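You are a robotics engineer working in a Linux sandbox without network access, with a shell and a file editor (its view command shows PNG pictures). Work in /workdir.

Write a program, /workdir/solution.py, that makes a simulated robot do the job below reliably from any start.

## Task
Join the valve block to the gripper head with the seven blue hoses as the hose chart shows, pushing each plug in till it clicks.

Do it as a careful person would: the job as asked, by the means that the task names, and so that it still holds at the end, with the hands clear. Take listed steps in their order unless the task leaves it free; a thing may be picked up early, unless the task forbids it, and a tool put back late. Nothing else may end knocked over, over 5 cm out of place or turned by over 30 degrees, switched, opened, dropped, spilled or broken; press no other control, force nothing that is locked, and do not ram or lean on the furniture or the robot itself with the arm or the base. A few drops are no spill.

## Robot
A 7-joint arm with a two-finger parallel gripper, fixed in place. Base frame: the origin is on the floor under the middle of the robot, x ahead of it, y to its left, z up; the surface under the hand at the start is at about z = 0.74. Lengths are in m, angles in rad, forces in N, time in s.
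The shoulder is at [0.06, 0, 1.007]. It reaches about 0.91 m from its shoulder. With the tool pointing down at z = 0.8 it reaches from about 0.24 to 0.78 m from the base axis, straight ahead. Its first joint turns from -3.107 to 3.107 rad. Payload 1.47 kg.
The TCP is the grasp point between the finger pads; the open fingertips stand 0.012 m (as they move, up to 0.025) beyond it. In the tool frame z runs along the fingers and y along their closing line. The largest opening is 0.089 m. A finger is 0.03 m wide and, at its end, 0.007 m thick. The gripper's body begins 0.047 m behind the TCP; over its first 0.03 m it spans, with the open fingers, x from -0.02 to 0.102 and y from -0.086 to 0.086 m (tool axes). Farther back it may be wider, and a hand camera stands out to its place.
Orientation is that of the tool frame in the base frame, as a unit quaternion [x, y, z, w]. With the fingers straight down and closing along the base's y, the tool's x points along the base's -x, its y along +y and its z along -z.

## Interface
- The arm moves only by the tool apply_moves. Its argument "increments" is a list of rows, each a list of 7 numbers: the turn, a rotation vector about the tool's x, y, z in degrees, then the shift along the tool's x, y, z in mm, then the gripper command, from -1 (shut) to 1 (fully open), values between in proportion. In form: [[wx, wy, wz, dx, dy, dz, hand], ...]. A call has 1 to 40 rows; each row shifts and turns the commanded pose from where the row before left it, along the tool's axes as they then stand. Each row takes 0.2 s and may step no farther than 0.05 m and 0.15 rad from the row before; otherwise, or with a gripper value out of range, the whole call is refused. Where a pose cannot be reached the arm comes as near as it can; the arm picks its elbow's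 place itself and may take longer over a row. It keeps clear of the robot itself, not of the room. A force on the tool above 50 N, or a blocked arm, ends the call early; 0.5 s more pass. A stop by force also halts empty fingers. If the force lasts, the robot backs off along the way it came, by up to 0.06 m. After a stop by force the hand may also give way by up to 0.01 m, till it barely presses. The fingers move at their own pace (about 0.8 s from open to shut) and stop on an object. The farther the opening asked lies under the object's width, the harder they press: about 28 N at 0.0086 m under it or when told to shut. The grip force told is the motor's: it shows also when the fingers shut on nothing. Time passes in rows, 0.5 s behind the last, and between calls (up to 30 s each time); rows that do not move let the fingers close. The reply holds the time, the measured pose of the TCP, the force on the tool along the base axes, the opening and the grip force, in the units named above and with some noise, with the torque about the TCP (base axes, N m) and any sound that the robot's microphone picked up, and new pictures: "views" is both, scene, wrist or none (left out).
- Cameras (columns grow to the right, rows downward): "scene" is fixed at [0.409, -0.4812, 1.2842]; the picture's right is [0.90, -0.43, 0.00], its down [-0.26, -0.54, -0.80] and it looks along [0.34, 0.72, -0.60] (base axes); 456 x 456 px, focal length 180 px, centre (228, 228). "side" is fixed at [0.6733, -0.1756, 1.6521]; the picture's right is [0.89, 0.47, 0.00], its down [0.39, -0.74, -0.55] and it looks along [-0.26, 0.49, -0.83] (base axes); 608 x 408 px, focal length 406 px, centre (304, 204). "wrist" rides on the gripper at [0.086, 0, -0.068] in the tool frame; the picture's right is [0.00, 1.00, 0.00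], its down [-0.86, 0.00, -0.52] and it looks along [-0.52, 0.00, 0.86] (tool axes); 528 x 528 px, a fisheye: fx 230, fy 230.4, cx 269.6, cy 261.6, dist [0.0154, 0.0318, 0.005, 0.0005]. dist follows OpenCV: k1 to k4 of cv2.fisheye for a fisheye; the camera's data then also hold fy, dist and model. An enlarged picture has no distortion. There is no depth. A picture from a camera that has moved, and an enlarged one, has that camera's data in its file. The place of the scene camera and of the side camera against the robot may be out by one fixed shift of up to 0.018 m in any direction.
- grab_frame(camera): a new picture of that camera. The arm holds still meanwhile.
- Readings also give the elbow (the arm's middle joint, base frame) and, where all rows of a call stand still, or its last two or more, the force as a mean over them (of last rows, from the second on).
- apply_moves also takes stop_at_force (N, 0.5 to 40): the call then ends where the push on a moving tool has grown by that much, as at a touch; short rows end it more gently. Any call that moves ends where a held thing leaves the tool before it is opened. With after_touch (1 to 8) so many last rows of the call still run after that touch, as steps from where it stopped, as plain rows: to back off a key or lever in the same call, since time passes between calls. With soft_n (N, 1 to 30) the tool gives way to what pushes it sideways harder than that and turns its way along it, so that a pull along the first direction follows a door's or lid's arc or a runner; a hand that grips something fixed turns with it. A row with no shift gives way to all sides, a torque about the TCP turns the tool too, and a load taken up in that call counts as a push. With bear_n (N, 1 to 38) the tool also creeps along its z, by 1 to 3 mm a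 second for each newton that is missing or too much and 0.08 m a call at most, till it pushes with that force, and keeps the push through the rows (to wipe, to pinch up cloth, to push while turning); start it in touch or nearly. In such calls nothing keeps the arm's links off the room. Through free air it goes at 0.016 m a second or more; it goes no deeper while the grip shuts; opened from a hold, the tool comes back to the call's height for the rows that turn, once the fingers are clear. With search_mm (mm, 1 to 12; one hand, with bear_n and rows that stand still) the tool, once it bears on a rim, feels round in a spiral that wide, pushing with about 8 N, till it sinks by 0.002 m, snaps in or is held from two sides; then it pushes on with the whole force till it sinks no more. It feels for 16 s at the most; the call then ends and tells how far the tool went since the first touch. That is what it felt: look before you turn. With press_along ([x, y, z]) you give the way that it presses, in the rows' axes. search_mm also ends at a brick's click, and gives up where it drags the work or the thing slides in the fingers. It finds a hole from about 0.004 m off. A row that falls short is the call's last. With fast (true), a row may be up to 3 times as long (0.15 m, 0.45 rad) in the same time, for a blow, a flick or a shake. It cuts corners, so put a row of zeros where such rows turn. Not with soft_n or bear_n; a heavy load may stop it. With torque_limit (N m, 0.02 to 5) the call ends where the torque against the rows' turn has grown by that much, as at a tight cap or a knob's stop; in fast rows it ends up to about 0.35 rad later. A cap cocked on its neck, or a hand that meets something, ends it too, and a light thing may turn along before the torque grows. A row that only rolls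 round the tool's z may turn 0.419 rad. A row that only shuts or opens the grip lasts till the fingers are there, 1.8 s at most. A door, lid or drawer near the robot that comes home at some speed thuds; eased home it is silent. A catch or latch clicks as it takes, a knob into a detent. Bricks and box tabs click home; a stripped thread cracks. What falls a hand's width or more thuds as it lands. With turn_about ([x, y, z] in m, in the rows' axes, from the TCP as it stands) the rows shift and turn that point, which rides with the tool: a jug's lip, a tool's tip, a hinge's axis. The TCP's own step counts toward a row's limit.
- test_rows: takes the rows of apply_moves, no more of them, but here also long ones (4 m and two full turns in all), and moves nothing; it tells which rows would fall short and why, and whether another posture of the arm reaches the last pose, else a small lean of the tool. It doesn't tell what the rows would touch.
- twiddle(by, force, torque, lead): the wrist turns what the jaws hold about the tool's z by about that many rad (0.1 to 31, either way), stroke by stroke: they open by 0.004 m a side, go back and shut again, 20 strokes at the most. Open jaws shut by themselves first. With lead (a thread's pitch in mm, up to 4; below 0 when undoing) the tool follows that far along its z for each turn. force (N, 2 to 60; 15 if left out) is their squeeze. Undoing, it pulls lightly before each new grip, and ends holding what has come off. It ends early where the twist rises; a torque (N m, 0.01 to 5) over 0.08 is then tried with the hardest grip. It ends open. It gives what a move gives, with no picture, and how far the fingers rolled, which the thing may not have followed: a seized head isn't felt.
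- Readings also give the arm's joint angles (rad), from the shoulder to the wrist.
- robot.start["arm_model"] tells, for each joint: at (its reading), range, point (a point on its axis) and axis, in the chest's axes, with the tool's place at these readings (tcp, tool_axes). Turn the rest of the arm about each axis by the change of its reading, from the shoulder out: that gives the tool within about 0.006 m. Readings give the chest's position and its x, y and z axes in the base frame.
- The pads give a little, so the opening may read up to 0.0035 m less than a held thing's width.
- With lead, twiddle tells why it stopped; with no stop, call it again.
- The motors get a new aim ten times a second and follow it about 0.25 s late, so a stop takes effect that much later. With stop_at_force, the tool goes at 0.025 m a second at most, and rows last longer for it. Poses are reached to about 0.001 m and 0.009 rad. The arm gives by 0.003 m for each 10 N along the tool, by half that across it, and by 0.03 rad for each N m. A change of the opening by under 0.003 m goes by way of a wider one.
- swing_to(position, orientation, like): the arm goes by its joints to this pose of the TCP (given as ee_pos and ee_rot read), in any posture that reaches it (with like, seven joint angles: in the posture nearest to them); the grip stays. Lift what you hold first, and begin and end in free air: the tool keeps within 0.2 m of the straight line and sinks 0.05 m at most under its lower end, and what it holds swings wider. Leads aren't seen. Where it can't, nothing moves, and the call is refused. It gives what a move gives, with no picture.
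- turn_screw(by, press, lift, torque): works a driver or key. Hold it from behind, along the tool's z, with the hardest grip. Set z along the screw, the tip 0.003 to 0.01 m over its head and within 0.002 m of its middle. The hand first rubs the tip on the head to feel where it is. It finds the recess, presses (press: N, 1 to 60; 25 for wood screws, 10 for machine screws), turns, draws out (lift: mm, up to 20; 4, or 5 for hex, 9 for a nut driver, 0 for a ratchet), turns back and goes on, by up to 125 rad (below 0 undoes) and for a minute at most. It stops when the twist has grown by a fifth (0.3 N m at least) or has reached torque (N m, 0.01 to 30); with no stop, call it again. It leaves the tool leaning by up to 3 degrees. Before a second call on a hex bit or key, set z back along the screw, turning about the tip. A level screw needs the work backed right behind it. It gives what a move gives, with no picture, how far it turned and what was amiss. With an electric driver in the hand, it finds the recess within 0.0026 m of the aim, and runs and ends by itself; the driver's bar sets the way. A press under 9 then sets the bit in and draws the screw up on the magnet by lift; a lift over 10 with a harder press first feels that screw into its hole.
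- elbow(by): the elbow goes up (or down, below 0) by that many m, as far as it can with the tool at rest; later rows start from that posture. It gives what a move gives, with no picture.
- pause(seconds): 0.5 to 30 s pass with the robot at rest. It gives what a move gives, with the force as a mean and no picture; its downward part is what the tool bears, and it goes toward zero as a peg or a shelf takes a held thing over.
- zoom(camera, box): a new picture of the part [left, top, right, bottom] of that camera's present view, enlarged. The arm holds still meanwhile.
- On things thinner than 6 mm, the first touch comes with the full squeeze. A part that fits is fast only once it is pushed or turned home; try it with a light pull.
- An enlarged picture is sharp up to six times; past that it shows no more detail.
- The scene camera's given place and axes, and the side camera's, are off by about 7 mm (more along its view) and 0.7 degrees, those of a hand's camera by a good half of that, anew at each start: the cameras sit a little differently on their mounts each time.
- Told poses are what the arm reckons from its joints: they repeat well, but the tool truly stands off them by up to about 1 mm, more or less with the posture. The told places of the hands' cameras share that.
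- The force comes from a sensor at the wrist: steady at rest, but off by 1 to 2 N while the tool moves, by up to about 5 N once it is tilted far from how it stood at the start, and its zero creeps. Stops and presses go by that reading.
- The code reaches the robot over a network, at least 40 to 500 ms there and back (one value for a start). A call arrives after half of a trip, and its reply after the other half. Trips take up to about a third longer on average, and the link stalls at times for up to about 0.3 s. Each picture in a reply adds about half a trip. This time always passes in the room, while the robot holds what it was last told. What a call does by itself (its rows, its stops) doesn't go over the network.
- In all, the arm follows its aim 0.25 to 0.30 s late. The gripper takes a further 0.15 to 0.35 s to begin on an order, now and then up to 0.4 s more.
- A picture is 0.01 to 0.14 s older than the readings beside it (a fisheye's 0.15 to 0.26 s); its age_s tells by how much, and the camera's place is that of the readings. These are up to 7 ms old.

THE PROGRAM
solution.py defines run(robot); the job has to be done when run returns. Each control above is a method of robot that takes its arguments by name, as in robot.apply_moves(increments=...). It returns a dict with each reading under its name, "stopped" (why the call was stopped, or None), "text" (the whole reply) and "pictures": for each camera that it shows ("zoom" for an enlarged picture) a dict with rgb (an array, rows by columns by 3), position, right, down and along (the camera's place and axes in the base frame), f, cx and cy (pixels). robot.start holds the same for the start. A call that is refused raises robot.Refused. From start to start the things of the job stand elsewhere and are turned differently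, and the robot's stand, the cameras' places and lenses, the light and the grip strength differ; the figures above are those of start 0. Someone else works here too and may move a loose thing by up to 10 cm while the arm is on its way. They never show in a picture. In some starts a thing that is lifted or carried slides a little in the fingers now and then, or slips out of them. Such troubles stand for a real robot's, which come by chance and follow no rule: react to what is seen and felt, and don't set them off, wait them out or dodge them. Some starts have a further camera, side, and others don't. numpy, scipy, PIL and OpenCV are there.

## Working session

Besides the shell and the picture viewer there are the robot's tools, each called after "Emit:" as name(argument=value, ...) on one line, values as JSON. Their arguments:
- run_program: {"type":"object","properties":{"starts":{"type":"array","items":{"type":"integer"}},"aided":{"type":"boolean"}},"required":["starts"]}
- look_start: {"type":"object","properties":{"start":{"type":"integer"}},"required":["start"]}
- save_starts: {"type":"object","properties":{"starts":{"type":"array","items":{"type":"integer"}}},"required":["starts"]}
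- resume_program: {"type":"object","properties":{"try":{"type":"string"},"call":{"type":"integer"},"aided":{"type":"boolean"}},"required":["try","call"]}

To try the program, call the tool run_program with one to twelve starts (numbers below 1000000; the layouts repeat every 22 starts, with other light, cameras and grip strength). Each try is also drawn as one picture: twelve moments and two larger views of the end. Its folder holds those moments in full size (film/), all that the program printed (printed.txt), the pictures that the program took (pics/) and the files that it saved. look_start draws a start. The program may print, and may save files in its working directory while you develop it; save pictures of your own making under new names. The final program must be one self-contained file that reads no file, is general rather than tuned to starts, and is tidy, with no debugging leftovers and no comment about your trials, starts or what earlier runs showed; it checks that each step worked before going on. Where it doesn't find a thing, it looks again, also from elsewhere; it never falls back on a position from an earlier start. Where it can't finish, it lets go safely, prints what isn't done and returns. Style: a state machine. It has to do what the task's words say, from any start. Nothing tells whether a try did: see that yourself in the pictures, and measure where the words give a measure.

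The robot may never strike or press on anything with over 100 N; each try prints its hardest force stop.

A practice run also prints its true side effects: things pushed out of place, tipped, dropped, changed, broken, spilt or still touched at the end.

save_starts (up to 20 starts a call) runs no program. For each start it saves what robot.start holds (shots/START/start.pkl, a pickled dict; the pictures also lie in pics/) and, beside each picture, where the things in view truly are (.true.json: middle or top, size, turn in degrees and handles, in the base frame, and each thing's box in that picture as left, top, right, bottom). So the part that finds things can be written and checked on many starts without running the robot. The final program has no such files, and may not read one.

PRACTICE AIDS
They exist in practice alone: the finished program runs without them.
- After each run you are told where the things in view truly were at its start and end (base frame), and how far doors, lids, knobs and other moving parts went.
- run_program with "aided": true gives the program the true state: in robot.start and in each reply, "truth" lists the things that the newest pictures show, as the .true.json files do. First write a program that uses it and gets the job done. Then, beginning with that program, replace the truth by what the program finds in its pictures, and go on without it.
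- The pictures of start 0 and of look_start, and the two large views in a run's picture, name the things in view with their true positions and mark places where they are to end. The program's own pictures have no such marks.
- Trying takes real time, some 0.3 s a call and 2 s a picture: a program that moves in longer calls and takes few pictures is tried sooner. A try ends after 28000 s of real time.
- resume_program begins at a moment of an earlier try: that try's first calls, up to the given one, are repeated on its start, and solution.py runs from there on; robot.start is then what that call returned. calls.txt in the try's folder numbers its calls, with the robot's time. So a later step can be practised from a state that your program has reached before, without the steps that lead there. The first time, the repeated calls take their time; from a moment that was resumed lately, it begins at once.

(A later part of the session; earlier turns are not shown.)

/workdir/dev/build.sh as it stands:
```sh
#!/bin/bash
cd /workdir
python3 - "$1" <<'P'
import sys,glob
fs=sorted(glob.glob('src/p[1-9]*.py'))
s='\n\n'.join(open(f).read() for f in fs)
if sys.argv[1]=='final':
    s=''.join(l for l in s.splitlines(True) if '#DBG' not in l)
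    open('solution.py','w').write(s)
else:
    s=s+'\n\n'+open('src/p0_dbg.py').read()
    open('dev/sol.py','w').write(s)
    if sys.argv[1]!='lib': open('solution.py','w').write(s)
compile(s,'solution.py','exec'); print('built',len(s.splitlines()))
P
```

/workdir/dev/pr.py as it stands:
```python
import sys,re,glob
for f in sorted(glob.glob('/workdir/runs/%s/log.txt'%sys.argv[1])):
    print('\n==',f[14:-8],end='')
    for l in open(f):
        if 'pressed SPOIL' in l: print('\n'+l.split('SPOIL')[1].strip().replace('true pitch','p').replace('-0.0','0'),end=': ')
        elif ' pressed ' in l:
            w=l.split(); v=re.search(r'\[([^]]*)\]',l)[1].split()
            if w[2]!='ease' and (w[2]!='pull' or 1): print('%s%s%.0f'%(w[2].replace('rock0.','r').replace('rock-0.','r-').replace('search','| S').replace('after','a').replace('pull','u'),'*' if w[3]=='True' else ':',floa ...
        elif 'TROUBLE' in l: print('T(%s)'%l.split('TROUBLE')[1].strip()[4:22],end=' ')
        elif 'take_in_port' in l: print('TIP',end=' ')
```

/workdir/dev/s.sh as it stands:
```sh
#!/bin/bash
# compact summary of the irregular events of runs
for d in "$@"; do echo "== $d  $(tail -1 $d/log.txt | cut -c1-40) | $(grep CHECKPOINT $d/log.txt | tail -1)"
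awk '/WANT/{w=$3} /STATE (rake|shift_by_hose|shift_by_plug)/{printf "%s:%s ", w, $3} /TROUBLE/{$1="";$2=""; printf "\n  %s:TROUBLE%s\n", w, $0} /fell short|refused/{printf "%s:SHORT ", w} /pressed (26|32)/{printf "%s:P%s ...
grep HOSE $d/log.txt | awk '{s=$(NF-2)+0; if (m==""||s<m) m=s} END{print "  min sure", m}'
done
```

Emit:
run_program(starts=[15,16,17,24])

```text
start 15: the program ran to its end; ended at 1043 s after 634 calls; force stops 0; side effects: none; picture: runs/017_start15/film.png
truly, at the start (base frame, m): blue air hose middle [0.396, 0.219, 0.743]; hose plug middle [0.187, 0.395, 0.747], turned 51.0 degrees; hose plug middle [0.604, 0.041, 0.747], turned -130.0 degrees; blue air hose middle [0.311, 0.275, 0.743]; hose plug middle [0.128, 0.478, 0.747], turned 42.0 degrees; hose plug middle [0.492, 0.07, 0.747], turned -138.0 degrees; blue air hose middle [0.416, 0.288, 0.743]; hose plug middle [0.208, 0.467, 0.747], turned 49.0 degrees; hose plug middle [0.622, 0.109, 0.747], turned -131.0 degrees; blue air hose middle [0.274, 0.449, 0.744]; hose plug middle [0.079, 0.638, 0.747], turned 50.0 degrees; hose plug middle [0.471, 0.262, 0.747], turned -129.0 degrees; blue air hose middle [0.345, 0.394, 0.743]; hose plug middle [0.131, 0.564, 0.747], turned 49.0 degrees; hose plug middle [0.546, 0.211, 0.747], turned -130.0 degrees; blue air hose middle [0.354, 0.494, 0.743]
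truly, at the end (base frame, m): blue air hose middle [0.487, 0.311, 0.768]; hose plug middle [0.427, 0.518, 0.788], turned -45.0 degrees; hose plug middle [0.695, 0.25, 0.788], turned -45.0 degrees; blue air hose middle [0.48, 0.311, 0.764]; hose plug middle [0.455, 0.49, 0.788], turned -45.0 degrees; hose plug middle [0.639, 0.306, 0.788], turned -45.0 degrees; blue air hose middle [0.427, 0.348, 0.759]; hose plug middle [0.399, 0.547, 0.788], turned -45.0 degrees; hose plug middle [0.61, 0.334, 0.788], turned -45.0 degrees; blue air hose middle [0.361, 0.414, 0.759]; hose plug middle [0.342, 0.603, 0.788], turned -45.0 degrees; hose plug middle [0.554, 0.391, 0.788], turned -45.0 degrees; blue air hose middle [0.455, 0.361, 0.771]; hose plug middle [0.37, 0.575, 0.788], turned -45.0 degrees; hose plug middle [0.667, 0.278, 0.788], turned -45.0 degrees; blue air hose middle [0.376, 0.453, 0.76]
Chart: 1-C, 2-A, 3-B, 4-F, 5-D, 6-G, 7-E
Trying anew: left on purpose
Trying anew: the plug is not between the fingers
Trying anew: left on purpose
All seven hoses are joined as the chart shows; every plug held a light pull.

start 16: the program ran to its end; ended at 1254 s after 711 calls; force stops 0; side effects: none; picture: runs/017_start16/film.png
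truly, at the start (base frame, m): blue air hose middle [0.349, 0.166, 0.743]; hose plug middle [0.161, 0.364, 0.747], turned 43.0 degrees; hose plug middle [0.536, -0.034, 0.747], turned -137.0 degrees; blue air hose middle [0.312, 0.238, 0.743]; hose plug middle [0.119, 0.432, 0.747], turned 45.0 degrees; hose plug middle [0.504, 0.043, 0.747], turned -135.0 degrees; blue air hose middle [0.472, 0.156, 0.743]; hose plug middle [0.264, 0.334, 0.747], turned 49.0 degrees; hose plug middle [0.678, -0.024, 0.747], turned -131.0 degrees; blue air hose middle [0.427, 0.321, 0.743]; hose plug middle [0.279, 0.549, 0.747], turned 43.0 degrees; hose plug middle [0.57, 0.088, 0.747], turned -147.0 degrees; blue air hose middle [0.541, 0.266, 0.744]; hose plug middle [0.374, 0.479, 0.747], turned 47.0 degrees; hose plug middle [0.694, 0.039, 0.747], turned -143.0 degrees; blue air hose middle [0.452, 0.389, 0.745]
truly, at the end (base frame, m): blue air hose middle [0.473, 0.24, 0.765]; hose plug middle [0.434, 0.441, 0.788], turned -45.0 degrees; hose plug middle [0.646, 0.228, 0.788], turned -45.0 degrees; blue air hose middle [0.517, 0.208, 0.769]; hose plug middle [0.462, 0.412, 0.788], turned -45.0 degrees; hose plug middle [0.731, 0.144, 0.787], turned -45.0 degrees; blue air hose middle [0.497, 0.197, 0.76]; hose plug middle [0.49, 0.384, 0.788], turned -45.0 degrees; hose plug middle [0.674, 0.2, 0.788], turned -45.0 degrees; blue air hose middle [0.406, 0.302, 0.758]; hose plug middle [0.377, 0.497, 0.788], turned -45.0 degrees; hose plug middle [0.589, 0.285, 0.788], turned -45.0 degrees; blue air hose middle [0.492, 0.257, 0.767]; hose plug middle [0.405, 0.469, 0.788], turned -45.0 degrees; hose plug middle [0.703, 0.172, 0.788], turned -44.0 degrees; blue air hose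 middle [0.413, 0.347, 0.779]
Chart: 1-C, 2-A, 3-B, 4-F, 5-D, 6-G, 7-E
Trying anew: left on purpose
Trying anew: the fingers met something
Trying anew: the hose is not between the fingers
Trying anew: left on purpose
All seven hoses are joined as the chart shows; every plug held a light pull.

start 17: the program ran to its end; ended at 1030 s after 624 calls; force stops 0; side effects: none; picture: runs/017_start17/film.png
truly, at the start (base frame, m): blue air hose middle [0.367, 0.206, 0.743]; hose plug middle [0.17, 0.396, 0.747], turned 46.0 degrees; hose plug middle [0.562, 0.014, 0.747], turned -134.0 degrees; blue air hose middle [0.331, 0.297, 0.743]; hose plug middle [0.135, 0.488, 0.747], turned 46.0 degrees; hose plug middle [0.525, 0.105, 0.747], turned -134.0 degrees; blue air hose middle [0.431, 0.246, 0.744]; hose plug middle [0.234, 0.436, 0.747], turned 46.0 degrees; hose plug middle [0.629, 0.059, 0.747], turned -140.0 degrees; blue air hose middle [0.407, 0.389, 0.744]; hose plug middle [0.244, 0.608, 0.747], turned 36.0 degrees; hose plug middle [0.567, 0.167, 0.747], turned -141.0 degrees; blue air hose middle [0.581, 0.29, 0.743]; hose plug middle [0.413, 0.506, 0.747], turned 38.0 degrees; hose plug middle [0.749, 0.074, 0.747], turned -142.0 degrees; blue air hose middle [0.404, 0.332, 0.744]
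truly, at the end (base frame, m): blue air hose middle [0.553, 0.227, 0.762]; hose plug middle [0.526, 0.42, 0.788], turned -45.0 degrees; hose plug middle [0.71, 0.236, 0.788], turned -45.0 degrees; blue air hose middle [0.503, 0.279, 0.762]; hose plug middle [0.469, 0.476, 0.788], turned -45.0 degrees; hose plug middle [0.681, 0.264, 0.788], turned -45.0 degrees; blue air hose middle [0.407, 0.365, 0.76]; hose plug middle [0.384, 0.561, 0.788], turned -45.0 degrees; hose plug middle [0.596, 0.349, 0.788], turned -45.0 degrees; blue air hose middle [0.446, 0.382, 0.761]; hose plug middle [0.356, 0.589, 0.788], turned -45.0 degrees; hose plug middle [0.653, 0.292, 0.788], turned -44.0 degrees; blue air hose middle [0.531, 0.297, 0.759]; hose plug middle [0.441, 0.504, 0.788], turned -45.0 degrees; hose plug middle [0.737, 0.207, 0.788], turned -46.0 degrees; blue air hose middle [0.431, 0.344, 0.759]
Chart: 1-C, 2-A, 3-B, 4-F, 5-D, 6-G, 7-E
Trying anew: left on purpose
Trying anew: left on purpose
Trying anew: the plug cannot be pushed home as it is held
All seven hoses are joined as the chart shows; every plug held a light pull.

start 24: the program ran to its end; ended at 881 s after 589 calls; force stops 0; side effects: none; picture: runs/017_start24/film.png
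truly, at the start (base frame, m): blue air hose middle [0.247, -0.263, 0.743]; hose plug middle [0.436, -0.065, 0.747], turned -44.0 degrees; hose plug middle [0.053, -0.456, 0.747], turned 135.0 degrees; blue air hose middle [0.347, -0.19, 0.743]; hose plug middle [0.518, 0.023, 0.747], turned -38.0 degrees; hose plug middle [0.177, -0.404, 0.747], turned 144.0 degrees; blue air hose middle [0.293, -0.319, 0.743]; hose plug middle [0.478, -0.117, 0.747], turned -43.0 degrees; hose plug middle [0.106, -0.519, 0.747], turned 137.0 degrees; blue air hose middle [0.386, -0.273, 0.743]; hose plug middle [0.569, -0.07, 0.747], turned -42.0 degrees; hose plug middle [0.201, -0.475, 0.747], turned 138.0 degrees; blue air hose middle [0.348, -0.355, 0.743]; hose plug middle [0.539, -0.159, 0.747], turned -44.0 degrees; hose plug middle [0.158, -0.552, 0.747], turned 136.0 degrees; blue air hose middle [0.501, -0.302, 0.744]
truly, at the end (base frame, m): blue air hose middle [0.407, -0.294, 0.764]; hose plug middle [0.603, -0.271, 0.788], turned -135.0 degrees; hose plug middle [0.391, -0.483, 0.788], turned -135.0 degrees; blue air hose middle [0.361, -0.341, 0.763]; hose plug middle [0.547, -0.327, 0.788], turned -135.0 degrees; hose plug middle [0.335, -0.54, 0.788], turned -135.0 degrees; blue air hose middle [0.308, -0.386, 0.76]; hose plug middle [0.49, -0.384, 0.788], turned -135.0 degrees; hose plug middle [0.307, -0.568, 0.788], turned -135.0 degrees; blue air hose middle [0.436, -0.269, 0.758]; hose plug middle [0.632, -0.243, 0.788], turned -135.0 degrees; hose plug middle [0.419, -0.454, 0.788], turned -135.0 degrees; blue air hose middle [0.317, -0.416, 0.761]; hose plug middle [0.518, -0.355, 0.788], turned -135.0 degrees; hose plug middle [0.25, -0.624, 0.788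], turned -137.0 degrees; blue air hose middle [0.453, -0.304, 0.763]
Chart: 1-C, 2-A, 3-B, 4-F, 5-D, 6-G, 7-E
Trying anew: left on purpose
Trying anew: left on purpose
All seven hoses are joined as the chart shows; every plug held a light pull.
```

```bash
cd /workdir; dev/build.sh dev; python3 dev/pr.py '017*'; echo; grep -h -B4 "two views" runs/017*/log.txt | grep "hover fit\|two views" | cut -c7-120 | head -40
```

```text
built 2070

== 017_start15
7 p 0 y -3.5000 z 0: | S*0 r00*0 u*0 
6 p -5 y 0000 z 4: | S:-7 r00:-7 r08:-5 r15*-0 u*-0 
5 p 0 y 0 z 0: LEAVE:-6 T( on purpose) TIP | S*-1 r00*-1 u*-1 
4 p 5 y 0000 z -2: | S:-4 r00*1 u*0 
3 p -8 y 3.5000 z 0: | S:-5 r00:-5 r08:-4 r15:-2 T(plug is not betwee) TIP | S*1 r00*1 u*1 
2 p -5 y 0000 z 2: | S:-5 r00:-5 r08:-3 r-08:-2 r15*2 u*2 
1 p 8 y 0000 z 0: | S:-2 r00*2 u*2 
A p 0 y 0 z 0: LEAVE:-9 T( on purpose) TIP | S*2 r00*3 u*2 
B p -5 y 0000 z 2: | S:-2 r00*0 u*0 
C p -5 y 3.5000 z 4: | S:-6 r00:-6 r08:-4 r15*1 u*1 
D p -5 y 0000 z 4: | S:-7 r00:-7 r08:-6 r15*-0 u*-0 
E p -5 y -3.5000 z 0: | S:-6 r00:-6 r08:-4 r-08*1 u*1 
F p 8 y 0000 z 2: | S:-5 r00:-5 r08:-5 r-08*-0 u*-0 
G p 5 y -3.5000 z -4: | S:-6 r00:-6 r08:-5 r15:-3 | S*-0 r00*-0 u*-0 
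== 017_start16
7 p 0 y 0000 z -4: | S*1 r00*1 u*1 
6 p 5 y 3.5000 z -4: | S:-5 r00:-5 r08:-5 r-08:-4 r15:-2 r-12*2 u*2 
5 p 0 y 0 z 0: LEAVE:-6 T( on purpose) TIP | S*1 r00*1 u*1 
4 p 8 y 0000 z -4: | S:-7 r00:-6 r08:-6 r-08:-5 r15:-5 r-12*0 u*-0 T(fingers met someth) T(hose is not betwee) 
3 p 5 y -3.5000 z 0: | S:-4 r00:-2 r08*0 u*0 
2 p -5 y 0000 z 0: | S*0 r00*1 u*0 
1 p -5 y -3.5000 z -4: | S:-5 r00:-5 r08:-3 r15*2 u*2 
A p 0 y 0 z 0: LEAVE:-5 T( on purpose) TIP | S*1 r00*1 u*1 
B p 8 y -3.5000 z 0: | S:-5 r00:-4 r08:-4 r-08:-2 r15*2 u*2 
C p 0 y 0000 z 2: | S*1 r00*1 u*1 
D p -5 y 0000 z -4: | S:-4 r00:-3 r08*2 u*2 
E p 5 y 0000 z 0: | S*1 r00*1 u*1 
F p 5 y 3.5000 z 0: | S*1 r00*1 u*1 
G p 5 y 0000 z 2: | S:-3 r00:-3 r08:-2 r-08*2 u*1 
== 017_start17
7 p 0 y -3.5000 z 0: | S*1 r00*2 u*2 
6 p -5 y 0000 z 0: | S*2 r00*2 u*2 
5 p 0 y 0 z 0: LEAVE:-6 T( on purpose) TIP | S*1 r00*2 u*2 
4 p 8 y 0000 z 2: | S:-2 r00*2 u*1 
3 p 5 y 0000 z 0: | S*1 r00*2 u*2 
2 p 0 y 0000 z 0: | S*2 r00*2 u*2 
1 p 8 y 3.5000 z -2: | S:-5 r00:-5 r08:-4 r-08:-3 r15*3 u*3 
A p 0 y 0 z 0: LEAVE:-8 T( on purpose) TIP | S*1 r00*1 u*1 
B p -8 y -3.5000 z 2: | S:-0 r00*2 u*3 
C p 0 y 0000 z 0: | S*1 r00*2 u*2 
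D p 0 y 0000 z 2: | S*1 r00*1 u*1 
E p -5 y 3.5000 z 0: | S:-5 r00:-5 r08*2 u*2 
F p -8 y 0000 z -4: | S:-4 r00:-4 r08*2 u*2 
G p 8 y -3.5000 z 0: | S:-7 r00:-7 r08:-5 r15:0 T(plug cannot be pus) | S*0 r00*1 u*0 
== 017_start24
7 p -5 y 0000 z -4: | S:-4 r00:-3 r08*3 u*3 
6 p 8 y -3.5000 z 4: | S:-4 r00:-3 r08:-2 r-08*2 u*2 
5 p 0 y 0 z 0: LEAVE:-6 T( on purpose) TIP | S*2 r00*2 u*2 
4 p -5 y 3.5000 z -2: | S:-3 r00:-2 r08*2 u*2 
3 p 5 y 0000 z 0: | S:-2 r00*2 u*2 
2 p 8 y 0000 z -2: | S:-5 r00:-5 r08:-5 r-08:-3 r15*2 u*2 
1 p 8 y 0000 z 2: | S*2 r00*3 u*2 
A p 0 y 0 z 0: LEAVE:-9 T( on purpose) TIP | S:-1 r00*3 u*2 
B p -5 y 3.5000 z -4: | S:-4 r00:-4 r08:-2 r15*2 u*2 
C p -5 y 0000 z 0: | S:-5 r00:-5 r08*0 u*0 
D p -5 y 0000 z -2: | S:-3 r00*1 u*1 
E p -5 y 0000 z 2: | S:-4 r00:-3 r08*2 u*2 
F p 5 y 0000 z -2: | S:-3 r00*1 u*1 
G p 0 y 0000 z -2: | S:-1 r00:-1 r08*1 u*1 
hover fit 0.6709 [0.0004 0.001  0.001 ] [5.1596 5.9452]
two views 0.6625 [0.0001 0.0014 0.0031] [ 4.2247 12.2108] 0.5891
hover fit 0.8046 [0.0001 0.0011 0.0017] [1.0138 6.9508]
two views 0.8039 [0.0006 0.0006 0.0006] [ 0.8711 -0.9394] 0.8030
hover fit 0.8852 [ 0.0008 -0.0007  0.0004] [ 0.0943 -8.3136]
two views 0.8733 [ 0.0003 -0.0005  0.0014] [ 0.108  -6.9244] 0.7694
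hover fit 0.8002 [-0.0011  0.0003  0.0027] [-0.2226  2.4418]
two views 0.8301 [-0.0001  0.0008 -0.0008] [-0.4458 -6.2189] 0.7976
```

```bash
cd /workdir && cp -r src tmp/src_018; tail -3 solution.py | cut -c1-80
```

```text
        if m > k or m < 0:  #DBG
            d = lambda q: port_name(q.port) if q.port else '(%.3f %.3f %4.0f)' %
            log('  HOSE', d(p), d(p.mate) if p.mate else '?', 'len %.3f cost %.1
```

Emit:
run_program(starts=[47,48,49,51,53,56,62,63,64,65,44,59])

```text
start 47: the program ran to its end; ended at 873 s after 607 calls; force stops 0; side effects: none; picture: runs/018_start47/film.png
truly, at the start (base frame, m): blue air hose middle [0.322, -0.124, 0.743]; hose plug middle [0.325, 0.149, 0.747], turned -1.0 degrees; hose plug middle [0.318, -0.398, 0.747], turned 179.0 degrees; blue air hose middle [0.344, 0.006, 0.743]; hose plug middle [0.344, 0.28, 0.747], turned 0.0 degrees; hose plug middle [0.344, -0.267, 0.747], turned 180.0 degrees; blue air hose middle [0.383, -0.06, 0.743]; hose plug middle [0.394, 0.213, 0.747], turned -3.0 degrees; hose plug middle [0.369, -0.333, 0.747], turned 177.0 degrees; blue air hose middle [0.358, 0.029, 0.745]; hose plug middle [0.302, 0.296, 0.747], turned 12.0 degrees; hose plug middle [0.403, -0.24, 0.747], turned -171.0 degrees; blue air hose middle [0.518, 0.081, 0.743]; hose plug middle [0.448, 0.343, 0.747], turned 15.0 degrees; hose plug middle [0.565, -0.185, 0.747], turned -163.0 degrees; blue air hose middle [0.484, 0.072, 0.744]
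truly, at the end (base frame, m): blue air hose middle [0.454, -0.059, 0.763]; hose plug middle [0.568, 0.105, 0.788], turned -90.0 degrees; hose plug middle [0.568, -0.195, 0.788], turned -90.0 degrees; blue air hose middle [0.463, -0.121, 0.766]; hose plug middle [0.568, 0.065, 0.788], turned -90.0 degrees; hose plug middle [0.568, -0.315, 0.788], turned -90.0 degrees; blue air hose middle [0.443, -0.115, 0.759]; hose plug middle [0.568, 0.025, 0.788], turned -90.0 degrees; hose plug middle [0.568, -0.235, 0.788], turned -90.0 degrees; blue air hose middle [0.447, 0.03, 0.762]; hose plug middle [0.568, 0.185, 0.788], turned -90.0 degrees; hose plug middle [0.568, -0.115, 0.788], turned -90.0 degrees; blue air hose middle [0.448, 0.073, 0.759]; hose plug middle [0.568, 0.225, 0.788], turned -90.0 degrees; hose plug middle [0.568, -0.075, 0.788], turned -90.0 degrees; blue air hose middle [0.483, 0.055, 0.764]
Chart: 1-C, 2-A, 3-B, 4-F, 5-D, 6-G, 7-E
Trying anew: the fingers did not get round the plug
All seven hoses are joined as the chart shows; every plug held a light pull.

start 48: the program ran to its end; ended at 742 s after 565 calls; force stops 0; side effects: none; picture: runs/018_start48/film.png
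truly, at the start (base frame, m): blue air hose middle [0.184, -0.429, 0.743]; hose plug middle [0.372, -0.231, 0.747], turned -44.0 degrees; hose plug middle [-0.007, -0.624, 0.747], turned 138.0 degrees; blue air hose middle [0.291, -0.352, 0.746]; hose plug middle [0.447, -0.136, 0.747], turned -44.0 degrees; hose plug middle [0.257, -0.599, 0.747], turned -152.0 degrees; blue air hose middle [0.225, -0.462, 0.743]; hose plug middle [0.416, -0.265, 0.747], turned -44.0 degrees; hose plug middle [0.034, -0.657, 0.747], turned 136.0 degrees; blue air hose middle [0.394, -0.41, 0.743]; hose plug middle [0.617, -0.254, 0.747], turned -47.0 degrees; hose plug middle [0.155, -0.538, 0.747], turned 107.0 degrees; blue air hose middle [0.24, -0.394, 0.743]; hose plug middle [0.421, -0.189, 0.747], turned -42.0 degrees; hose plug middle [0.057, -0.598, 0.747], turned 138.0 degrees; blue air hose middle [0.397, -0.433, 0.744]
truly, at the end (base frame, m): blue air hose middle [0.275, -0.512, 0.763]; hose plug middle [0.476, -0.469, 0.788], turned -135.0 degrees; hose plug middle [0.264, -0.681, 0.788], turned -135.0 degrees; blue air hose middle [0.379, -0.44, 0.774]; hose plug middle [0.589, -0.356, 0.788], turned -135.0 degrees; hose plug middle [0.293, -0.653, 0.788], turned -135.0 degrees; blue air hose middle [0.232, -0.535, 0.759]; hose plug middle [0.42, -0.526, 0.788], turned -135.0 degrees; hose plug middle [0.236, -0.709, 0.788], turned -135.0 degrees; blue air hose middle [0.316, -0.537, 0.762]; hose plug middle [0.505, -0.441, 0.788], turned -135.0 degrees; hose plug middle [0.208, -0.738, 0.788], turned -138.0 degrees; blue air hose middle [0.245, -0.554, 0.768]; hose plug middle [0.448, -0.497, 0.788], turned -135.0 degrees; hose plug middle [0.179, -0.766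, 0.788], turned -135.0 degrees; blue air hose middle [0.365, -0.412, 0.76]
Chart: 1-C, 2-A, 3-B, 4-F, 5-D, 6-G, 7-E
All seven hoses are joined as the chart shows; every plug held a light pull.

start 49: the program ran to its end; ended at 999 s after 635 calls; force stops 0; side effects: none; picture: runs/018_start49/film.png
truly, at the start (base frame, m): blue air hose middle [0.352, 0.016, 0.743]; hose plug middle [0.345, 0.289, 0.747], turned 1.0 degrees; hose plug middle [0.358, -0.258, 0.747], turned -179.0 degrees; blue air hose middle [0.405, 0.187, 0.743]; hose plug middle [0.414, 0.461, 0.747], turned -2.0 degrees; hose plug middle [0.394, -0.086, 0.747], turned 178.0 degrees; blue air hose middle [0.42, 0.062, 0.743]; hose plug middle [0.433, 0.335, 0.747], turned -3.0 degrees; hose plug middle [0.406, -0.211, 0.747], turned 177.0 degrees; blue air hose middle [0.469, 0.1, 0.743]; hose plug middle [0.477, 0.373, 0.747], turned -2.0 degrees; hose plug middle [0.46, -0.173, 0.747], turned 178.0 degrees; blue air hose middle [0.605, -0.028, 0.743]; hose plug middle [0.595, 0.245, 0.747], turned 2.0 degrees; hose plug middle [0.616, -0.302, 0.747], turned -178.0 degrees; blue air hose middle [0.569, 0.154, 0.744]
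truly, at the end (base frame, m): blue air hose middle [0.494, -0.021, 0.762]; hose plug middle [0.618, 0.125, 0.788], turned -90.0 degrees; hose plug middle [0.618, -0.135, 0.788], turned -90.0 degrees; blue air hose middle [0.496, 0.174, 0.762]; hose plug middle [0.618, 0.325, 0.788], turned -90.0 degrees; hose plug middle [0.618, 0.025, 0.788], turned -90.0 degrees; blue air hose middle [0.514, -0.016, 0.768]; hose plug middle [0.618, 0.165, 0.788], turned -90.0 degrees; hose plug middle [0.618, -0.215, 0.788], turned -90.0 degrees; blue air hose middle [0.498, 0.128, 0.76]; hose plug middle [0.618, 0.285, 0.788], turned -90.0 degrees; hose plug middle [0.618, -0.015, 0.788], turned -90.0 degrees; blue air hose middle [0.501, 0.068, 0.758]; hose plug middle [0.618, 0.205, 0.788], turned -90.0 degrees; hose plug middle [0.618, -0.095, 0.788], turned -90.0 degrees; blue air hose middle [0.53, 0.155, 0.767]
Chart: 1-C, 2-A, 3-B, 4-F, 5-D, 6-G, 7-E
Trying anew: the plug cannot be pushed home as it is held
All seven hoses are joined as the chart shows; every plug held a light pull.

start 51: the program ran to its end; ended at 796 s after 580 calls; force stops 0; side effects: none; picture: runs/018_start51/film.png
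truly, at the start (base frame, m): blue air hose middle [0.32, -0.145, 0.743]; hose plug middle [0.318, 0.128, 0.747], turned 0.0 degrees; hose plug middle [0.321, -0.419, 0.747], turned -180.0 degrees; blue air hose middle [0.303, -0.045, 0.743]; hose plug middle [0.301, 0.228, 0.747], turned 0.0 degrees; hose plug middle [0.303, -0.319, 0.747], turned -180.0 degrees; blue air hose middle [0.395, -0.18, 0.743]; hose plug middle [0.413, 0.093, 0.747], turned -8.0 degrees; hose plug middle [0.391, -0.453, 0.747], turned 180.0 degrees; blue air hose middle [0.376, -0.103, 0.743]; hose plug middle [0.393, 0.17, 0.747], turned -4.0 degrees; hose plug middle [0.356, -0.375, 0.747], turned 176.0 degrees; blue air hose middle [0.564, -0.263, 0.743]; hose plug middle [0.568, 0.011, 0.747], turned -3.0 degrees; hose plug middle [0.58, -0.535, 0.747], turned -175.0 degrees; blue air hose middle [0.494, -0.056, 0.744]
truly, at the end (base frame, m): blue air hose middle [0.479, -0.164, 0.774]; hose plug middle [0.568, 0.045, 0.788], turned -90.0 degrees; hose plug middle [0.568, -0.375, 0.788], turned -90.0 degrees; blue air hose middle [0.446, -0.024, 0.763]; hose plug middle [0.568, 0.125, 0.788], turned -90.0 degrees; hose plug middle [0.568, -0.175, 0.788], turned -90.0 degrees; blue air hose middle [0.447, -0.153, 0.761]; hose plug middle [0.568, 0.005, 0.788], turned -90.0 degrees; hose plug middle [0.568, -0.295, 0.788], turned -90.0 degrees; blue air hose middle [0.44, -0.202, 0.761]; hose plug middle [0.568, -0.075, 0.788], turned -90.0 degrees; hose plug middle [0.568, -0.335, 0.788], turned -90.0 degrees; blue air hose middle [0.468, -0.224, 0.758]; hose plug middle [0.568, -0.035, 0.788], turned -90.0 degrees; hose plug middle [0.568, -0.415, 0.787], turned -90.0 degrees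; blue air hose middle [0.483, -0.045, 0.764]
Chart: 1-C, 2-A, 3-B, 4-F, 5-D, 6-G, 7-E
All seven hoses are joined as the chart shows; every plug held a light pull.

start 53: the program ran to its end; ended at 695 s after 545 calls; force stops 0; side effects: none; picture: runs/018_start53/film.png
truly, at the start (base frame, m): blue air hose middle [0.271, 0.221, 0.743]; hose plug middle [0.077, 0.414, 0.747], turned 45.0 degrees; hose plug middle [0.464, 0.027, 0.747], turned -135.0 degrees; blue air hose middle [0.224, 0.316, 0.743]; hose plug middle [0.009, 0.485, 0.747], turned 52.0 degrees; hose plug middle [0.438, 0.146, 0.747], turned -128.0 degrees; blue air hose middle [0.341, 0.261, 0.743]; hose plug middle [0.155, 0.461, 0.747], turned 43.0 degrees; hose plug middle [0.526, 0.059, 0.747], turned -137.0 degrees; blue air hose middle [0.306, 0.525, 0.743]; hose plug middle [0.107, 0.712, 0.747], turned 47.0 degrees; hose plug middle [0.505, 0.336, 0.747], turned -133.0 degrees; blue air hose middle [0.291, 0.393, 0.743]; hose plug middle [0.095, 0.584, 0.747], turned 46.0 degrees; hose plug middle [0.49, 0.207, 0.747], turned -134.0 degrees; blue air hose middle [0.225, 0.447, 0.744]
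truly, at the end (base frame, m): blue air hose middle [0.366, 0.345, 0.765]; hose plug middle [0.328, 0.547, 0.788], turned -45.0 degrees; hose plug middle [0.54, 0.335, 0.788], turned -45.0 degrees; blue air hose middle [0.411, 0.317, 0.769]; hose plug middle [0.356, 0.519, 0.788], turned -45.0 degrees; hose plug middle [0.625, 0.25, 0.788], turned -44.0 degrees; blue air hose middle [0.397, 0.299, 0.761]; hose plug middle [0.384, 0.49, 0.788], turned -45.0 degrees; hose plug middle [0.568, 0.306, 0.788], turned -45.0 degrees; blue air hose middle [0.305, 0.454, 0.76]; hose plug middle [0.215, 0.66, 0.788], turned -45.0 degrees; hose plug middle [0.512, 0.363, 0.788], turned -45.0 degrees; blue air hose middle [0.386, 0.366, 0.768]; hose plug middle [0.3, 0.575, 0.788], turned -45.0 degrees; hose plug middle [0.596, 0.278, 0.788], turned -45.0 degrees; blue air hose middle [0.264, 0.439, 0.76]
Chart: 1-C, 2-A, 3-B, 4-F, 5-D, 6-G, 7-E
All seven hoses are joined as the chart shows; every plug held a light pull.

start 56: the program ran to its end; ended at 911 s after 612 calls; force stops 0; side effects: none; picture: runs/018_start56/film.png
truly, at the start (base frame, m): blue air hose middle [0.281, 0.244, 0.743]; hose plug middle [0.094, 0.444, 0.747], turned 43.0 degrees; hose plug middle [0.466, 0.042, 0.747], turned -137.0 degrees; blue air hose middle [0.228, 0.356, 0.743]; hose plug middle [0.037, 0.552, 0.747], turned 44.0 degrees; hose plug middle [0.418, 0.159, 0.747], turned -136.0 degrees; blue air hose middle [0.363, 0.267, 0.743]; hose plug middle [0.158, 0.448, 0.747], turned 48.0 degrees; hose plug middle [0.566, 0.084, 0.747], turned -132.0 degrees; blue air hose middle [0.272, 0.411, 0.743]; hose plug middle [0.09, 0.615, 0.747], turned 42.0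 degrees; hose plug middle [0.453, 0.205, 0.747], turned -138.0 degrees; blue air hose middle [0.467, 0.368, 0.743]; hose plug middle [0.293, 0.578, 0.747], turned 46.0 degrees; hose plug middle [0.648, 0.164, 0.747], turned -140.0 degrees; blue air hose middle [0.371, 0.465, 0.744]
truly, at the end (base frame, m): blue air hose middle [0.39, 0.305, 0.759]; hose plug middle [0.384, 0.49, 0.788], turned -45.0 degrees; hose plug middle [0.568, 0.306, 0.788], turned -45.0 degrees; blue air hose middle [0.386, 0.364, 0.775]; hose plug middle [0.299, 0.575, 0.788], turned -45.0 degrees; hose plug middle [0.596, 0.278, 0.788], turned -45.0 degrees; blue air hose middle [0.414, 0.314, 0.768]; hose plug middle [0.356, 0.519, 0.788], turned -45.0 degrees; hose plug middle [0.625, 0.25, 0.788], turned -45.0 degrees; blue air hose middle [0.314, 0.41, 0.761]; hose plug middle [0.271, 0.603, 0.788], turned -45.0 degrees; hose plug middle [0.483, 0.391, 0.788], turned -45.0 degrees; blue air hose middle [0.372, 0.345, 0.759]; hose plug middle [0.328, 0.547, 0.788], turned 135.0 degrees; hose plug middle [0.54, 0.335, 0.788], turned 135.0 degrees; blue air hose middle [0.3, 0.431, 0.759]
Chart: 1-C, 2-A, 3-B, 4-F, 5-D, 6-G, 7-E
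All seven hoses are joined as the chart shows; every plug held a light pull.

start 62: the program ran to its end; ended at 646 s after 518 calls; force stops 0; side effects: none; picture: runs/018_start62/film.png
truly, at the start (base frame, m): blue air hose middle [0.32, -0.108, 0.743]; hose plug middle [0.314, 0.164, 0.747], turned 6.0 degrees; hose plug middle [0.31, -0.381, 0.747], turned 177.0 degrees; blue air hose middle [0.418, 0.129, 0.743]; hose plug middle [0.435, 0.402, 0.747], turned -3.0 degrees; hose plug middle [0.401, -0.144, 0.747], turned 177.0 degrees; blue air hose middle [0.382, -0.06, 0.744]; hose plug middle [0.383, 0.212, 0.747], turned 0.0 degrees; hose plug middle [0.37, -0.332, 0.747], turned 179.0 degrees; blue air hose middle [0.35, 0.025, 0.743]; hose plug middle [0.311, 0.293, 0.747], turned 16.0 degrees; hose plug middle [0.407, -0.239, 0.747], turned -168.0 degrees; blue air hose middle [0.452, -0.077, 0.743]; hose plug middle [0.46, 0.196, 0.747], turned -2.0 degrees; hose plug middle [0.445, -0.351, 0.747], turned 178.0 degrees; blue air hose middle [0.555, 0.088, 0.743]
truly, at the end (base frame, m): blue air hose middle [0.441, -0.109, 0.76]; hose plug middle [0.568, 0.025, 0.788], turned -90.0 degrees; hose plug middle [0.568, -0.235, 0.788], turned -90.0 degrees; blue air hose middle [0.447, 0.081, 0.76]; hose plug middle [0.568, 0.225, 0.788], turned -90.0 degrees; hose plug middle [0.568, -0.075, 0.788], turned -90.0 degrees; blue air hose middle [0.465, -0.124, 0.768]; hose plug middle [0.568, 0.065, 0.788], turned -90.0 degrees; hose plug middle [0.568, -0.315, 0.788], turned -90.0 degrees; blue air hose middle [0.446, 0.041, 0.761]; hose plug middle [0.568, 0.185, 0.788], turned -90.0 degrees; hose plug middle [0.568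, -0.115, 0.788], turned -90.0 degrees; blue air hose middle [0.452, -0.054, 0.759]; hose plug middle [0.568, 0.105, 0.788], turned -90.0 degrees; hose plug middle [0.568, -0.195, 0.788], turned -90.0 degrees; blue air hose middle [0.487, 0.055, 0.759]
Chart: 1-C, 2-A, 3-B, 4-F, 5-D, 6-G, 7-E
All seven hoses are joined as the chart shows; every plug held a light pull.

start 63: the program ran to its end; ended at 1151 s after 857 calls; force stops 0; side effects: none; picture: runs/018_start63/film.png
truly, at the start (base frame, m): blue air hose middle [0.31, 0.223, 0.743]; hose plug middle [0.114, 0.414, 0.747], turned 45.0 degrees; hose plug middle [0.504, 0.03, 0.747], turned -135.0 degrees; blue air hose middle [0.204, 0.302, 0.743]; hose plug middle [0.015, 0.5, 0.747], turned 44.0 degrees; hose plug middle [0.392, 0.104, 0.747], turned -136.0 degrees; blue air hose middle [0.425, 0.219, 0.744]; hose plug middle [0.22, 0.39, 0.747], turned 35.0 degrees; hose plug middle [0.663, 0.088, 0.747], turned -123.0 degrees; blue air hose middle [0.31, 0.441, 0.746]; hose plug middle [0.156, 0.639, 0.747], turned 47.0 degrees; hose plug middle [0.272, 0.226, 0.75], turned 123.0 degrees; blue air hose middle [0.348, 0.202, 0.734]; hose plug middle [0.184, 0.219, 0.619], turned -156.0 degrees; hose plug middle [0.535, 0.051, 0.747], turned -146.0 degrees; blue air hose middle [0.31, 0.408, 0.743]
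truly, at the end (base frame, m): blue air hose middle [0.385, 0.315, 0.764]; hose plug middle [0.363, 0.511, 0.788], turned -45.0 degrees; hose plug middle [0.575, 0.299, 0.788], turned -45.0 degrees; blue air hose middle [0.353, 0.283, 0.753]; hose plug middle [0.391, 0.483, 0.788], turned -45.0 degrees; hose plug middle [0.468, 0.058, 0.747], turned -150.0 degrees; blue air hose middle [0.437, 0.263, 0.762]; hose plug middle [0.42, 0.455, 0.788], turned -45.0 degrees; hose plug middle [0.604, 0.271, 0.788], turned -45.0 degrees; blue air hose middle [0.317, 0.402, 0.761]; hose plug middle [0.278, 0.596, 0.788], turned -46.0 degrees; hose plug middle [0.49, 0.384, 0.788], turned -43.0 degrees; blue air hose middle [0.335, 0.379, 0.759]; hose plug middle [0.335, 0.54, 0.788], turned -45.0 degrees; hose plug middle [0.432, 0.144, 0.747], turned -158.0 degrees; blue air hose middle [0.332, 0.42, 0.771]
Chart: 1-C, 2-A, 3-B, 4-F, 5-D, 6-G, 7-E
Not done: no try helped any more
Ports without a fast plug: F, G

start 64: the program ran to its end; ended at 793 s after 567 calls; force stops 0; side effects: none; picture: runs/018_start64/film.png
truly, at the start (base frame, m): blue air hose middle [0.289, -0.299, 0.743]; hose plug middle [0.451, -0.085, 0.747], turned -54.0 degrees; hose plug middle [0.122, -0.515, 0.747], turned 141.0 degrees; blue air hose middle [0.395, -0.167, 0.745]; hose plug middle [0.59, 0.017, 0.747], turned -34.0 degrees; hose plug middle [0.2, -0.35, 0.747], turned 155.0 degrees; blue air hose middle [0.334, -0.361, 0.745]; hose plug middle [0.276, -0.168, 0.746], turned 70.0 degrees; hose plug middle [0.214, -0.588, 0.747], turned 149.0 degrees; blue air hose middle [0.481, -0.124, 0.744]; hose plug middle [0.63, 0.103, 0.747], turned -44.0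 degrees; hose plug middle [0.328, -0.347, 0.747], turned 134.0 degrees; blue air hose middle [0.4, -0.245, 0.743]; hose plug middle [0.574, -0.033, 0.747], turned -37.0 degrees; hose plug middle [0.222, -0.452, 0.747], turned 140.0 degrees; blue air hose middle [0.533, -0.283, 0.743]
truly, at the end (base frame, m): blue air hose middle [0.378, -0.314, 0.761]; hose plug middle [0.561, -0.313, 0.788], turned -135.0 degrees; hose plug middle [0.377, -0.497, 0.788], turned -135.0 degrees; blue air hose middle [0.428, -0.275, 0.761]; hose plug middle [0.618, -0.257, 0.788], turned -135.0 degrees; hose plug middle [0.406, -0.469, 0.788], turned -135.0 degrees; blue air hose middle [0.385, -0.352, 0.76]; hose plug middle [0.589, -0.285, 0.788], turned -135.0 degrees; hose plug middle [0.321, -0.554, 0.788], turned -135.0 degrees; blue air hose middle [0.52, -0.229, 0.765]; hose plug middle [0.731, -0.144, 0.788], turned -135.0 degrees; hose plug middle [0.434, -0.441, 0.788], turned -135.0 degrees; blue air hose middle [0.436, -0.314, 0.764]; hose plug middle [0.646, -0.228, 0.788], turned -135.0 degrees; hose plug middle [0.349, -0.525, 0.788], turned -135.0 degrees; blue air hose middle [0.527, -0.198, 0.761]
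Chart: 1-C, 2-A, 3-B, 4-F, 5-D, 6-G, 7-E
All seven hoses are joined as the chart shows; every plug held a light pull.

start 65: the program ran to its end; ended at 901 s after 639 calls; force stops 0; side effects: none; picture: runs/018_start65/film.png
truly, at the start (base frame, m): blue air hose middle [0.465, 0.097, 0.743]; hose plug middle [0.663, 0.287, 0.747], turned -46.0 degrees; hose plug middle [0.266, -0.09, 0.747], turned 134.0 degrees; blue air hose middle [0.466, 0.04, 0.743]; hose plug middle [0.667, 0.225, 0.747], turned -48.0 degrees; hose plug middle [0.263, -0.144, 0.747], turned 132.0 degrees; blue air hose middle [0.438, -0.036, 0.743]; hose plug middle [0.633, 0.157, 0.747], turned -45.0 degrees; hose plug middle [0.243, -0.227, 0.747], turned 135.0 degrees; blue air hose middle [0.629, 0.026, 0.744]; hose plug middle [0.853, 0.181, 0.747], turned -54.0 degrees; hose plug middle [0.398, -0.119, 0.747], turned 123.0 degrees; blue air hose middle [0.6, -0.018, 0.743]; hose plug middle [0.755, 0.208, 0.747], turned -36.0 degrees; hose plug middle [0.448, -0.245, 0.747], turned 147.0 degrees; blue air hose middle [0.556, -0.165, 0.743]
truly, at the end (base frame, m): blue air hose middle [0.488, -0.083, 0.765]; hose plug middle [0.688, -0.045, 0.788], turned -135.0 degrees; hose plug middle [0.476, -0.257, 0.788], turned -135.0 degrees; blue air hose middle [0.457, -0.128, 0.769]; hose plug middle [0.66, -0.073, 0.788], turned -135.0 degrees; hose plug middle [0.391, -0.342, 0.788], turned -135.0 degrees; blue air hose middle [0.443, -0.11, 0.76]; hose plug middle [0.632, -0.101, 0.788], turned -135.0 degrees; hose plug middle [0.448, -0.285, 0.788], turned -135.0 degrees; blue air hose middle [0.592, -0.018, 0.768]; hose plug middle [0.801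, 0.068, 0.788], turned -135.0 degrees; hose plug middle [0.505, -0.229, 0.788], turned -135.0 degrees; blue air hose middle [0.584, 0.023, 0.76]; hose plug middle [0.773, 0.04, 0.788], turned -135.0 degrees; hose plug middle [0.561, -0.172, 0.788], turned -135.0 degrees; blue air hose middle [0.51, -0.107, 0.761]
Chart: 1-C, 2-A, 3-B, 4-F, 5-D, 6-G, 7-E
All seven hoses are joined as the chart shows; every plug held a light pull.

start 44: the program ran to its end; ended at 853 s after 665 calls; force stops 0; side effects: none; picture: runs/018_start44/film.png
truly, at the start (base frame, m): blue air hose middle [0.395, 0.197, 0.743]; hose plug middle [0.2, 0.389, 0.747], turned 45.0 degrees; hose plug middle [0.589, 0.003, 0.747], turned -135.0 degrees; blue air hose middle [0.313, 0.329, 0.743]; hose plug middle [0.116, 0.519, 0.747], turned 46.0 degrees; hose plug middle [0.509, 0.138, 0.747], turned -134.0 degrees; blue air hose middle [0.46, 0.234, 0.743]; hose plug middle [0.272, 0.432, 0.747], turned 43.0 degrees; hose plug middle [0.648, 0.035, 0.747], turned -136.0 degrees; blue air hose middle [0.458, 0.441, 0.743]; hose plug middle [0.275, 0.643, 0.747], turned 37.0 degrees; hose plug middle [0.648, 0.244, 0.747], turned -136.0 degrees; blue air hose middle [0.506, 0.285, 0.743]; hose plug middle [0.312, 0.479, 0.747], turned 45.0 degrees; hose plug middle [0.698, 0.09, 0.747], turned -135.0 degrees; blue air hose middle [0.566, 0.351, 0.744]
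truly, at the end (base frame, m): blue air hose middle [0.549, 0.226, 0.763]; hose plug middle [0.526, 0.419, 0.788], turned -45.0 degrees; hose plug middle [0.71, 0.236, 0.788], turned -45.0 degrees; blue air hose middle [0.403, 0.369, 0.762]; hose plug middle [0.384, 0.561, 0.788], turned -45.0 degrees; hose plug middle [0.596, 0.349, 0.788], turned -45.0 degrees; blue air hose middle [0.554, 0.244, 0.767]; hose plug middle [0.497, 0.448, 0.788], turned -45.0 degrees; hose plug middle [0.766, 0.179, 0.788], turned -45.0 degrees; blue air hose middle [0.442, 0.386, 0.76]; hose plug middle [0.356, 0.589, 0.788], turned -45.0 degrees; hose plug middle [0.653, 0.292, 0.788], turned -45.0 degrees; blue air hose middle [0.523, 0.293, 0.771]; hose plug middle [0.441, 0.504, 0.788], turned -45.0 degrees; hose plug middle [0.738, 0.207, 0.788], turned -46.0 degrees; blue air hose middle [0.436, 0.338, 0.759]
Chart: 1-C, 2-A, 3-B, 4-F, 5-D, 6-G, 7-E
Trying anew: the fingers met something
Trying anew: the plug cannot be pushed home as it is held
All seven hoses are joined as the chart shows; every plug held a light pull.

start 59: the program ran to its end; ended at 961 s after 545 calls; force stops 0; side effects: none; picture: runs/018_start59/film.png
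truly, at the start (base frame, m): blue air hose middle [0.396, 0.219, 0.743]; hose plug middle [0.187, 0.395, 0.747], turned 51.0 degrees; hose plug middle [0.604, 0.041, 0.747], turned -130.0 degrees; blue air hose middle [0.311, 0.275, 0.743]; hose plug middle [0.128, 0.478, 0.747], turned 42.0 degrees; hose plug middle [0.492, 0.07, 0.747], turned -138.0 degrees; blue air hose middle [0.416, 0.288, 0.743]; hose plug middle [0.208, 0.467, 0.747], turned 49.0 degrees; hose plug middle [0.622, 0.109, 0.747], turned -131.0 degrees; blue air hose middle [0.274, 0.449, 0.744]; hose plug middle [0.079, 0.638, 0.747], turned 50.0 degrees; hose plug middle [0.471, 0.262, 0.747], turned -129.0 degrees; blue air hose middle [0.345, 0.394, 0.743]; hose plug middle [0.131, 0.564, 0.747], turned 49.0 degrees; hose plug middle [0.546, 0.211, 0.747], turned -130.0 degrees; blue air hose middle [0.354, 0.494, 0.743]
truly, at the end (base frame, m): blue air hose middle [0.487, 0.311, 0.769]; hose plug middle [0.427, 0.518, 0.788], turned -45.0 degrees; hose plug middle [0.696, 0.25, 0.788], turned -45.0 degrees; blue air hose middle [0.479, 0.311, 0.765]; hose plug middle [0.455, 0.49, 0.788], turned -45.0 degrees; hose plug middle [0.639, 0.306, 0.788], turned -45.0 degrees; blue air hose middle [0.426, 0.348, 0.759]; hose plug middle [0.398, 0.547, 0.788], turned -45.0 degrees; hose plug middle [0.611, 0.335, 0.788], turned -45.0 degrees; blue air hose middle [0.36, 0.415, 0.758]; hose plug middle [0.342, 0.603, 0.788], turned -45.0 degrees; hose plug middle [0.554, 0.391, 0.788], turned -45.0 degrees; blue air hose middle [0.454, 0.361, 0.773]; hose plug middle [0.37, 0.575, 0.788], turned -45.0 degrees; hose plug middle [0.667, 0.278, 0.788], turned -45.0 degrees; blue air hose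 middle [0.373, 0.454, 0.762]
Chart: 1-C, 2-A, 3-B, 4-F, 5-D, 6-G, 7-E
All seven hoses are joined as the chart shows; every plug held a light pull.
```

```bash
cd /workdir; dev/s.sh runs/018_* | cut -c1-260; n=$(grep -n "WANT F" runs/018_start63/log.txt | head -1 | cut -d: -f1); sed -n "$((n-11)),$((n+3))p" runs/018_start63/log.txt | cut -c1-175;  sed -n "$((n)),\$p" runs/018_start63/log.txt | grep "WANT\|STATE take\|shift\|grip\|lay down\|two views" | head -30 | cut -c1-170
```

```text
== runs/018_start44   2021 STATE finish |  2010 CHECKPOINT t 852.3000
4:hose A:rake A:plug B:rake 
  B:TROUBLE  the fingers met something
B:rake B:hose C:plug C:plug 
  F:TROUBLE  the plug cannot be pushed home as it is held

  min sure 1
== runs/018_start47   1846 STATE finish |  1835 CHECKPOINT t 870.5000
[1+14] [2+13] 6:rake 5:plug 4:plug A:rake A:plug C:plug 
  D:TROUBLE  the fingers did not get round the plug

  min sure 4.5
== runs/018_start48   1708 STATE finish |  1691 CHECKPOINT t 740.8000
5:plug 3:plug A:rake B:plug F:plug 
  min sure 5.2
== runs/018_start49   2080 STATE finish |  2066 CHECKPOINT t 994.6000
7:rake 5:plug 
  4:TROUBLE  the plug cannot be pushed home as it is held
A:plug B:rake C:plug D:rake D:plug 
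  min sure 7.4
== runs/018_start51   1670 STATE finish |  1652 CHECKPOINT t 793.2000
7:rake 7:rake 6:plug 4:plug A:plug G:plug 
  min sure 12.1
== runs/018_start53   1528 STATE finish |  1512 CHECKPOINT t 693.7000
A:rake A:hose E:plug E:plug 
  min sure 8.7
== runs/018_start56   1989 STATE finish |  1973 CHECKPOINT t 907.4000
6:rake 6:rake 5:plug 2:plug A:rake A:plug C:plug 
  min sure 8.3
== runs/018_start59   1808 STATE finish |  1794 CHECKPOINT t 955.3000
3:rake 2:plug A:rake E:plug 
  min sure 6.3
== runs/018_start62   1485 STATE finish |  1469 CHECKPOINT t 644.8000
A:rake B:plug B:plug 
  min sure 9.8
== runs/018_start63   2422 STATE look |  2411 CHECKPOINT t 1147.5000
[0+13] 7:hose 7:plug 7:plug 5:rake 3:plug A:plug A:plug B:rake E:plug 
  min sure 4.4
== runs/018_start64   1759 STATE finish |  1747 CHECKPOINT t 790.7000
7:plug 3:rake A:plug B:rake C:plug 
  min sure 4.8
== runs/018_start65   1979 STATE finish |  1965 CHECKPOINT t 898.2000
5:rake 4:hose 3:plug 1:rake 1:hose A:rake A:plug D:rake 
  min sure 11.1
 2080 DUMP d077_over.pkl
 2080 plugs 12 2 [(0.96, 0.76), (0.95, 0.76)]
 2081   HOSE 7 E len 0.515 cost 0.3 sure 24.0 alone 18.0
 2081   HOSE 6 (0.266 0.254 -106) len 0.510 cost 0.1 sure 20.3 alone 13.2
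 2081   HOSE 5 D len 0.517 cost 0.5 sure 20.3 alone 13.2
 2081   HOSE 4 ? len 0.063 cost 5.8 sure 11.5 alone 13.4
 2081   HOSE 3 B len 0.508 cost 1.0 sure 13.9 alone 7.9
 2081   HOSE 2 A len 0.511 cost 2.7 sure 12.4 alone 6.4
 2081   HOSE 1 C len 0.518 cost 0.5 sure 16.5 alone 9.5
 2081   HOSE (0.179 0.218 -113) ? len 0.415 cost 1.1 sure 11.5 alone 9.6
 2081 STATE choose
 2081 WANT F None None
 2081 STATE look
 2083    . 977.1000 [0.3568 0.2081 1.1617] F [-0.2  0.3 -2.4] w 0.0209 [ 0.8 -0.6 -0.1  2.1 -0.   1.4 -0.1]   
 2084    . 978.1000 [0.3569 0.208  1.1616] F [-0.41  0.41 -1.8 ] w 0.0209 [ 0.8 -0.6 -0.1  2.1 -0.   1.4 -0.1]   
 2081 WANT F None None
 2098 WANT F None None
 2115 WANT F None None
 2131 WANT F None None
 2147 WANT F None None
 2164 WANT F None None
 2179 WANT F None None
 2193 WANT F None None
 2208 WANT F None None
 2222 WANT F None None
 2236 WANT F None None
 2251 WANT F None None
 2265 WANT F None None
 2280 WANT F None None
 2295 WANT F None None
 2309 WANT F None None
 2324 WANT F None None
 2338 WANT F None None
 2354 WANT F None None
 2367 WANT F None None
 2380 WANT F None None
 2393 WANT F None None
 2408 WANT F None None
 2422 WANT F None None
```

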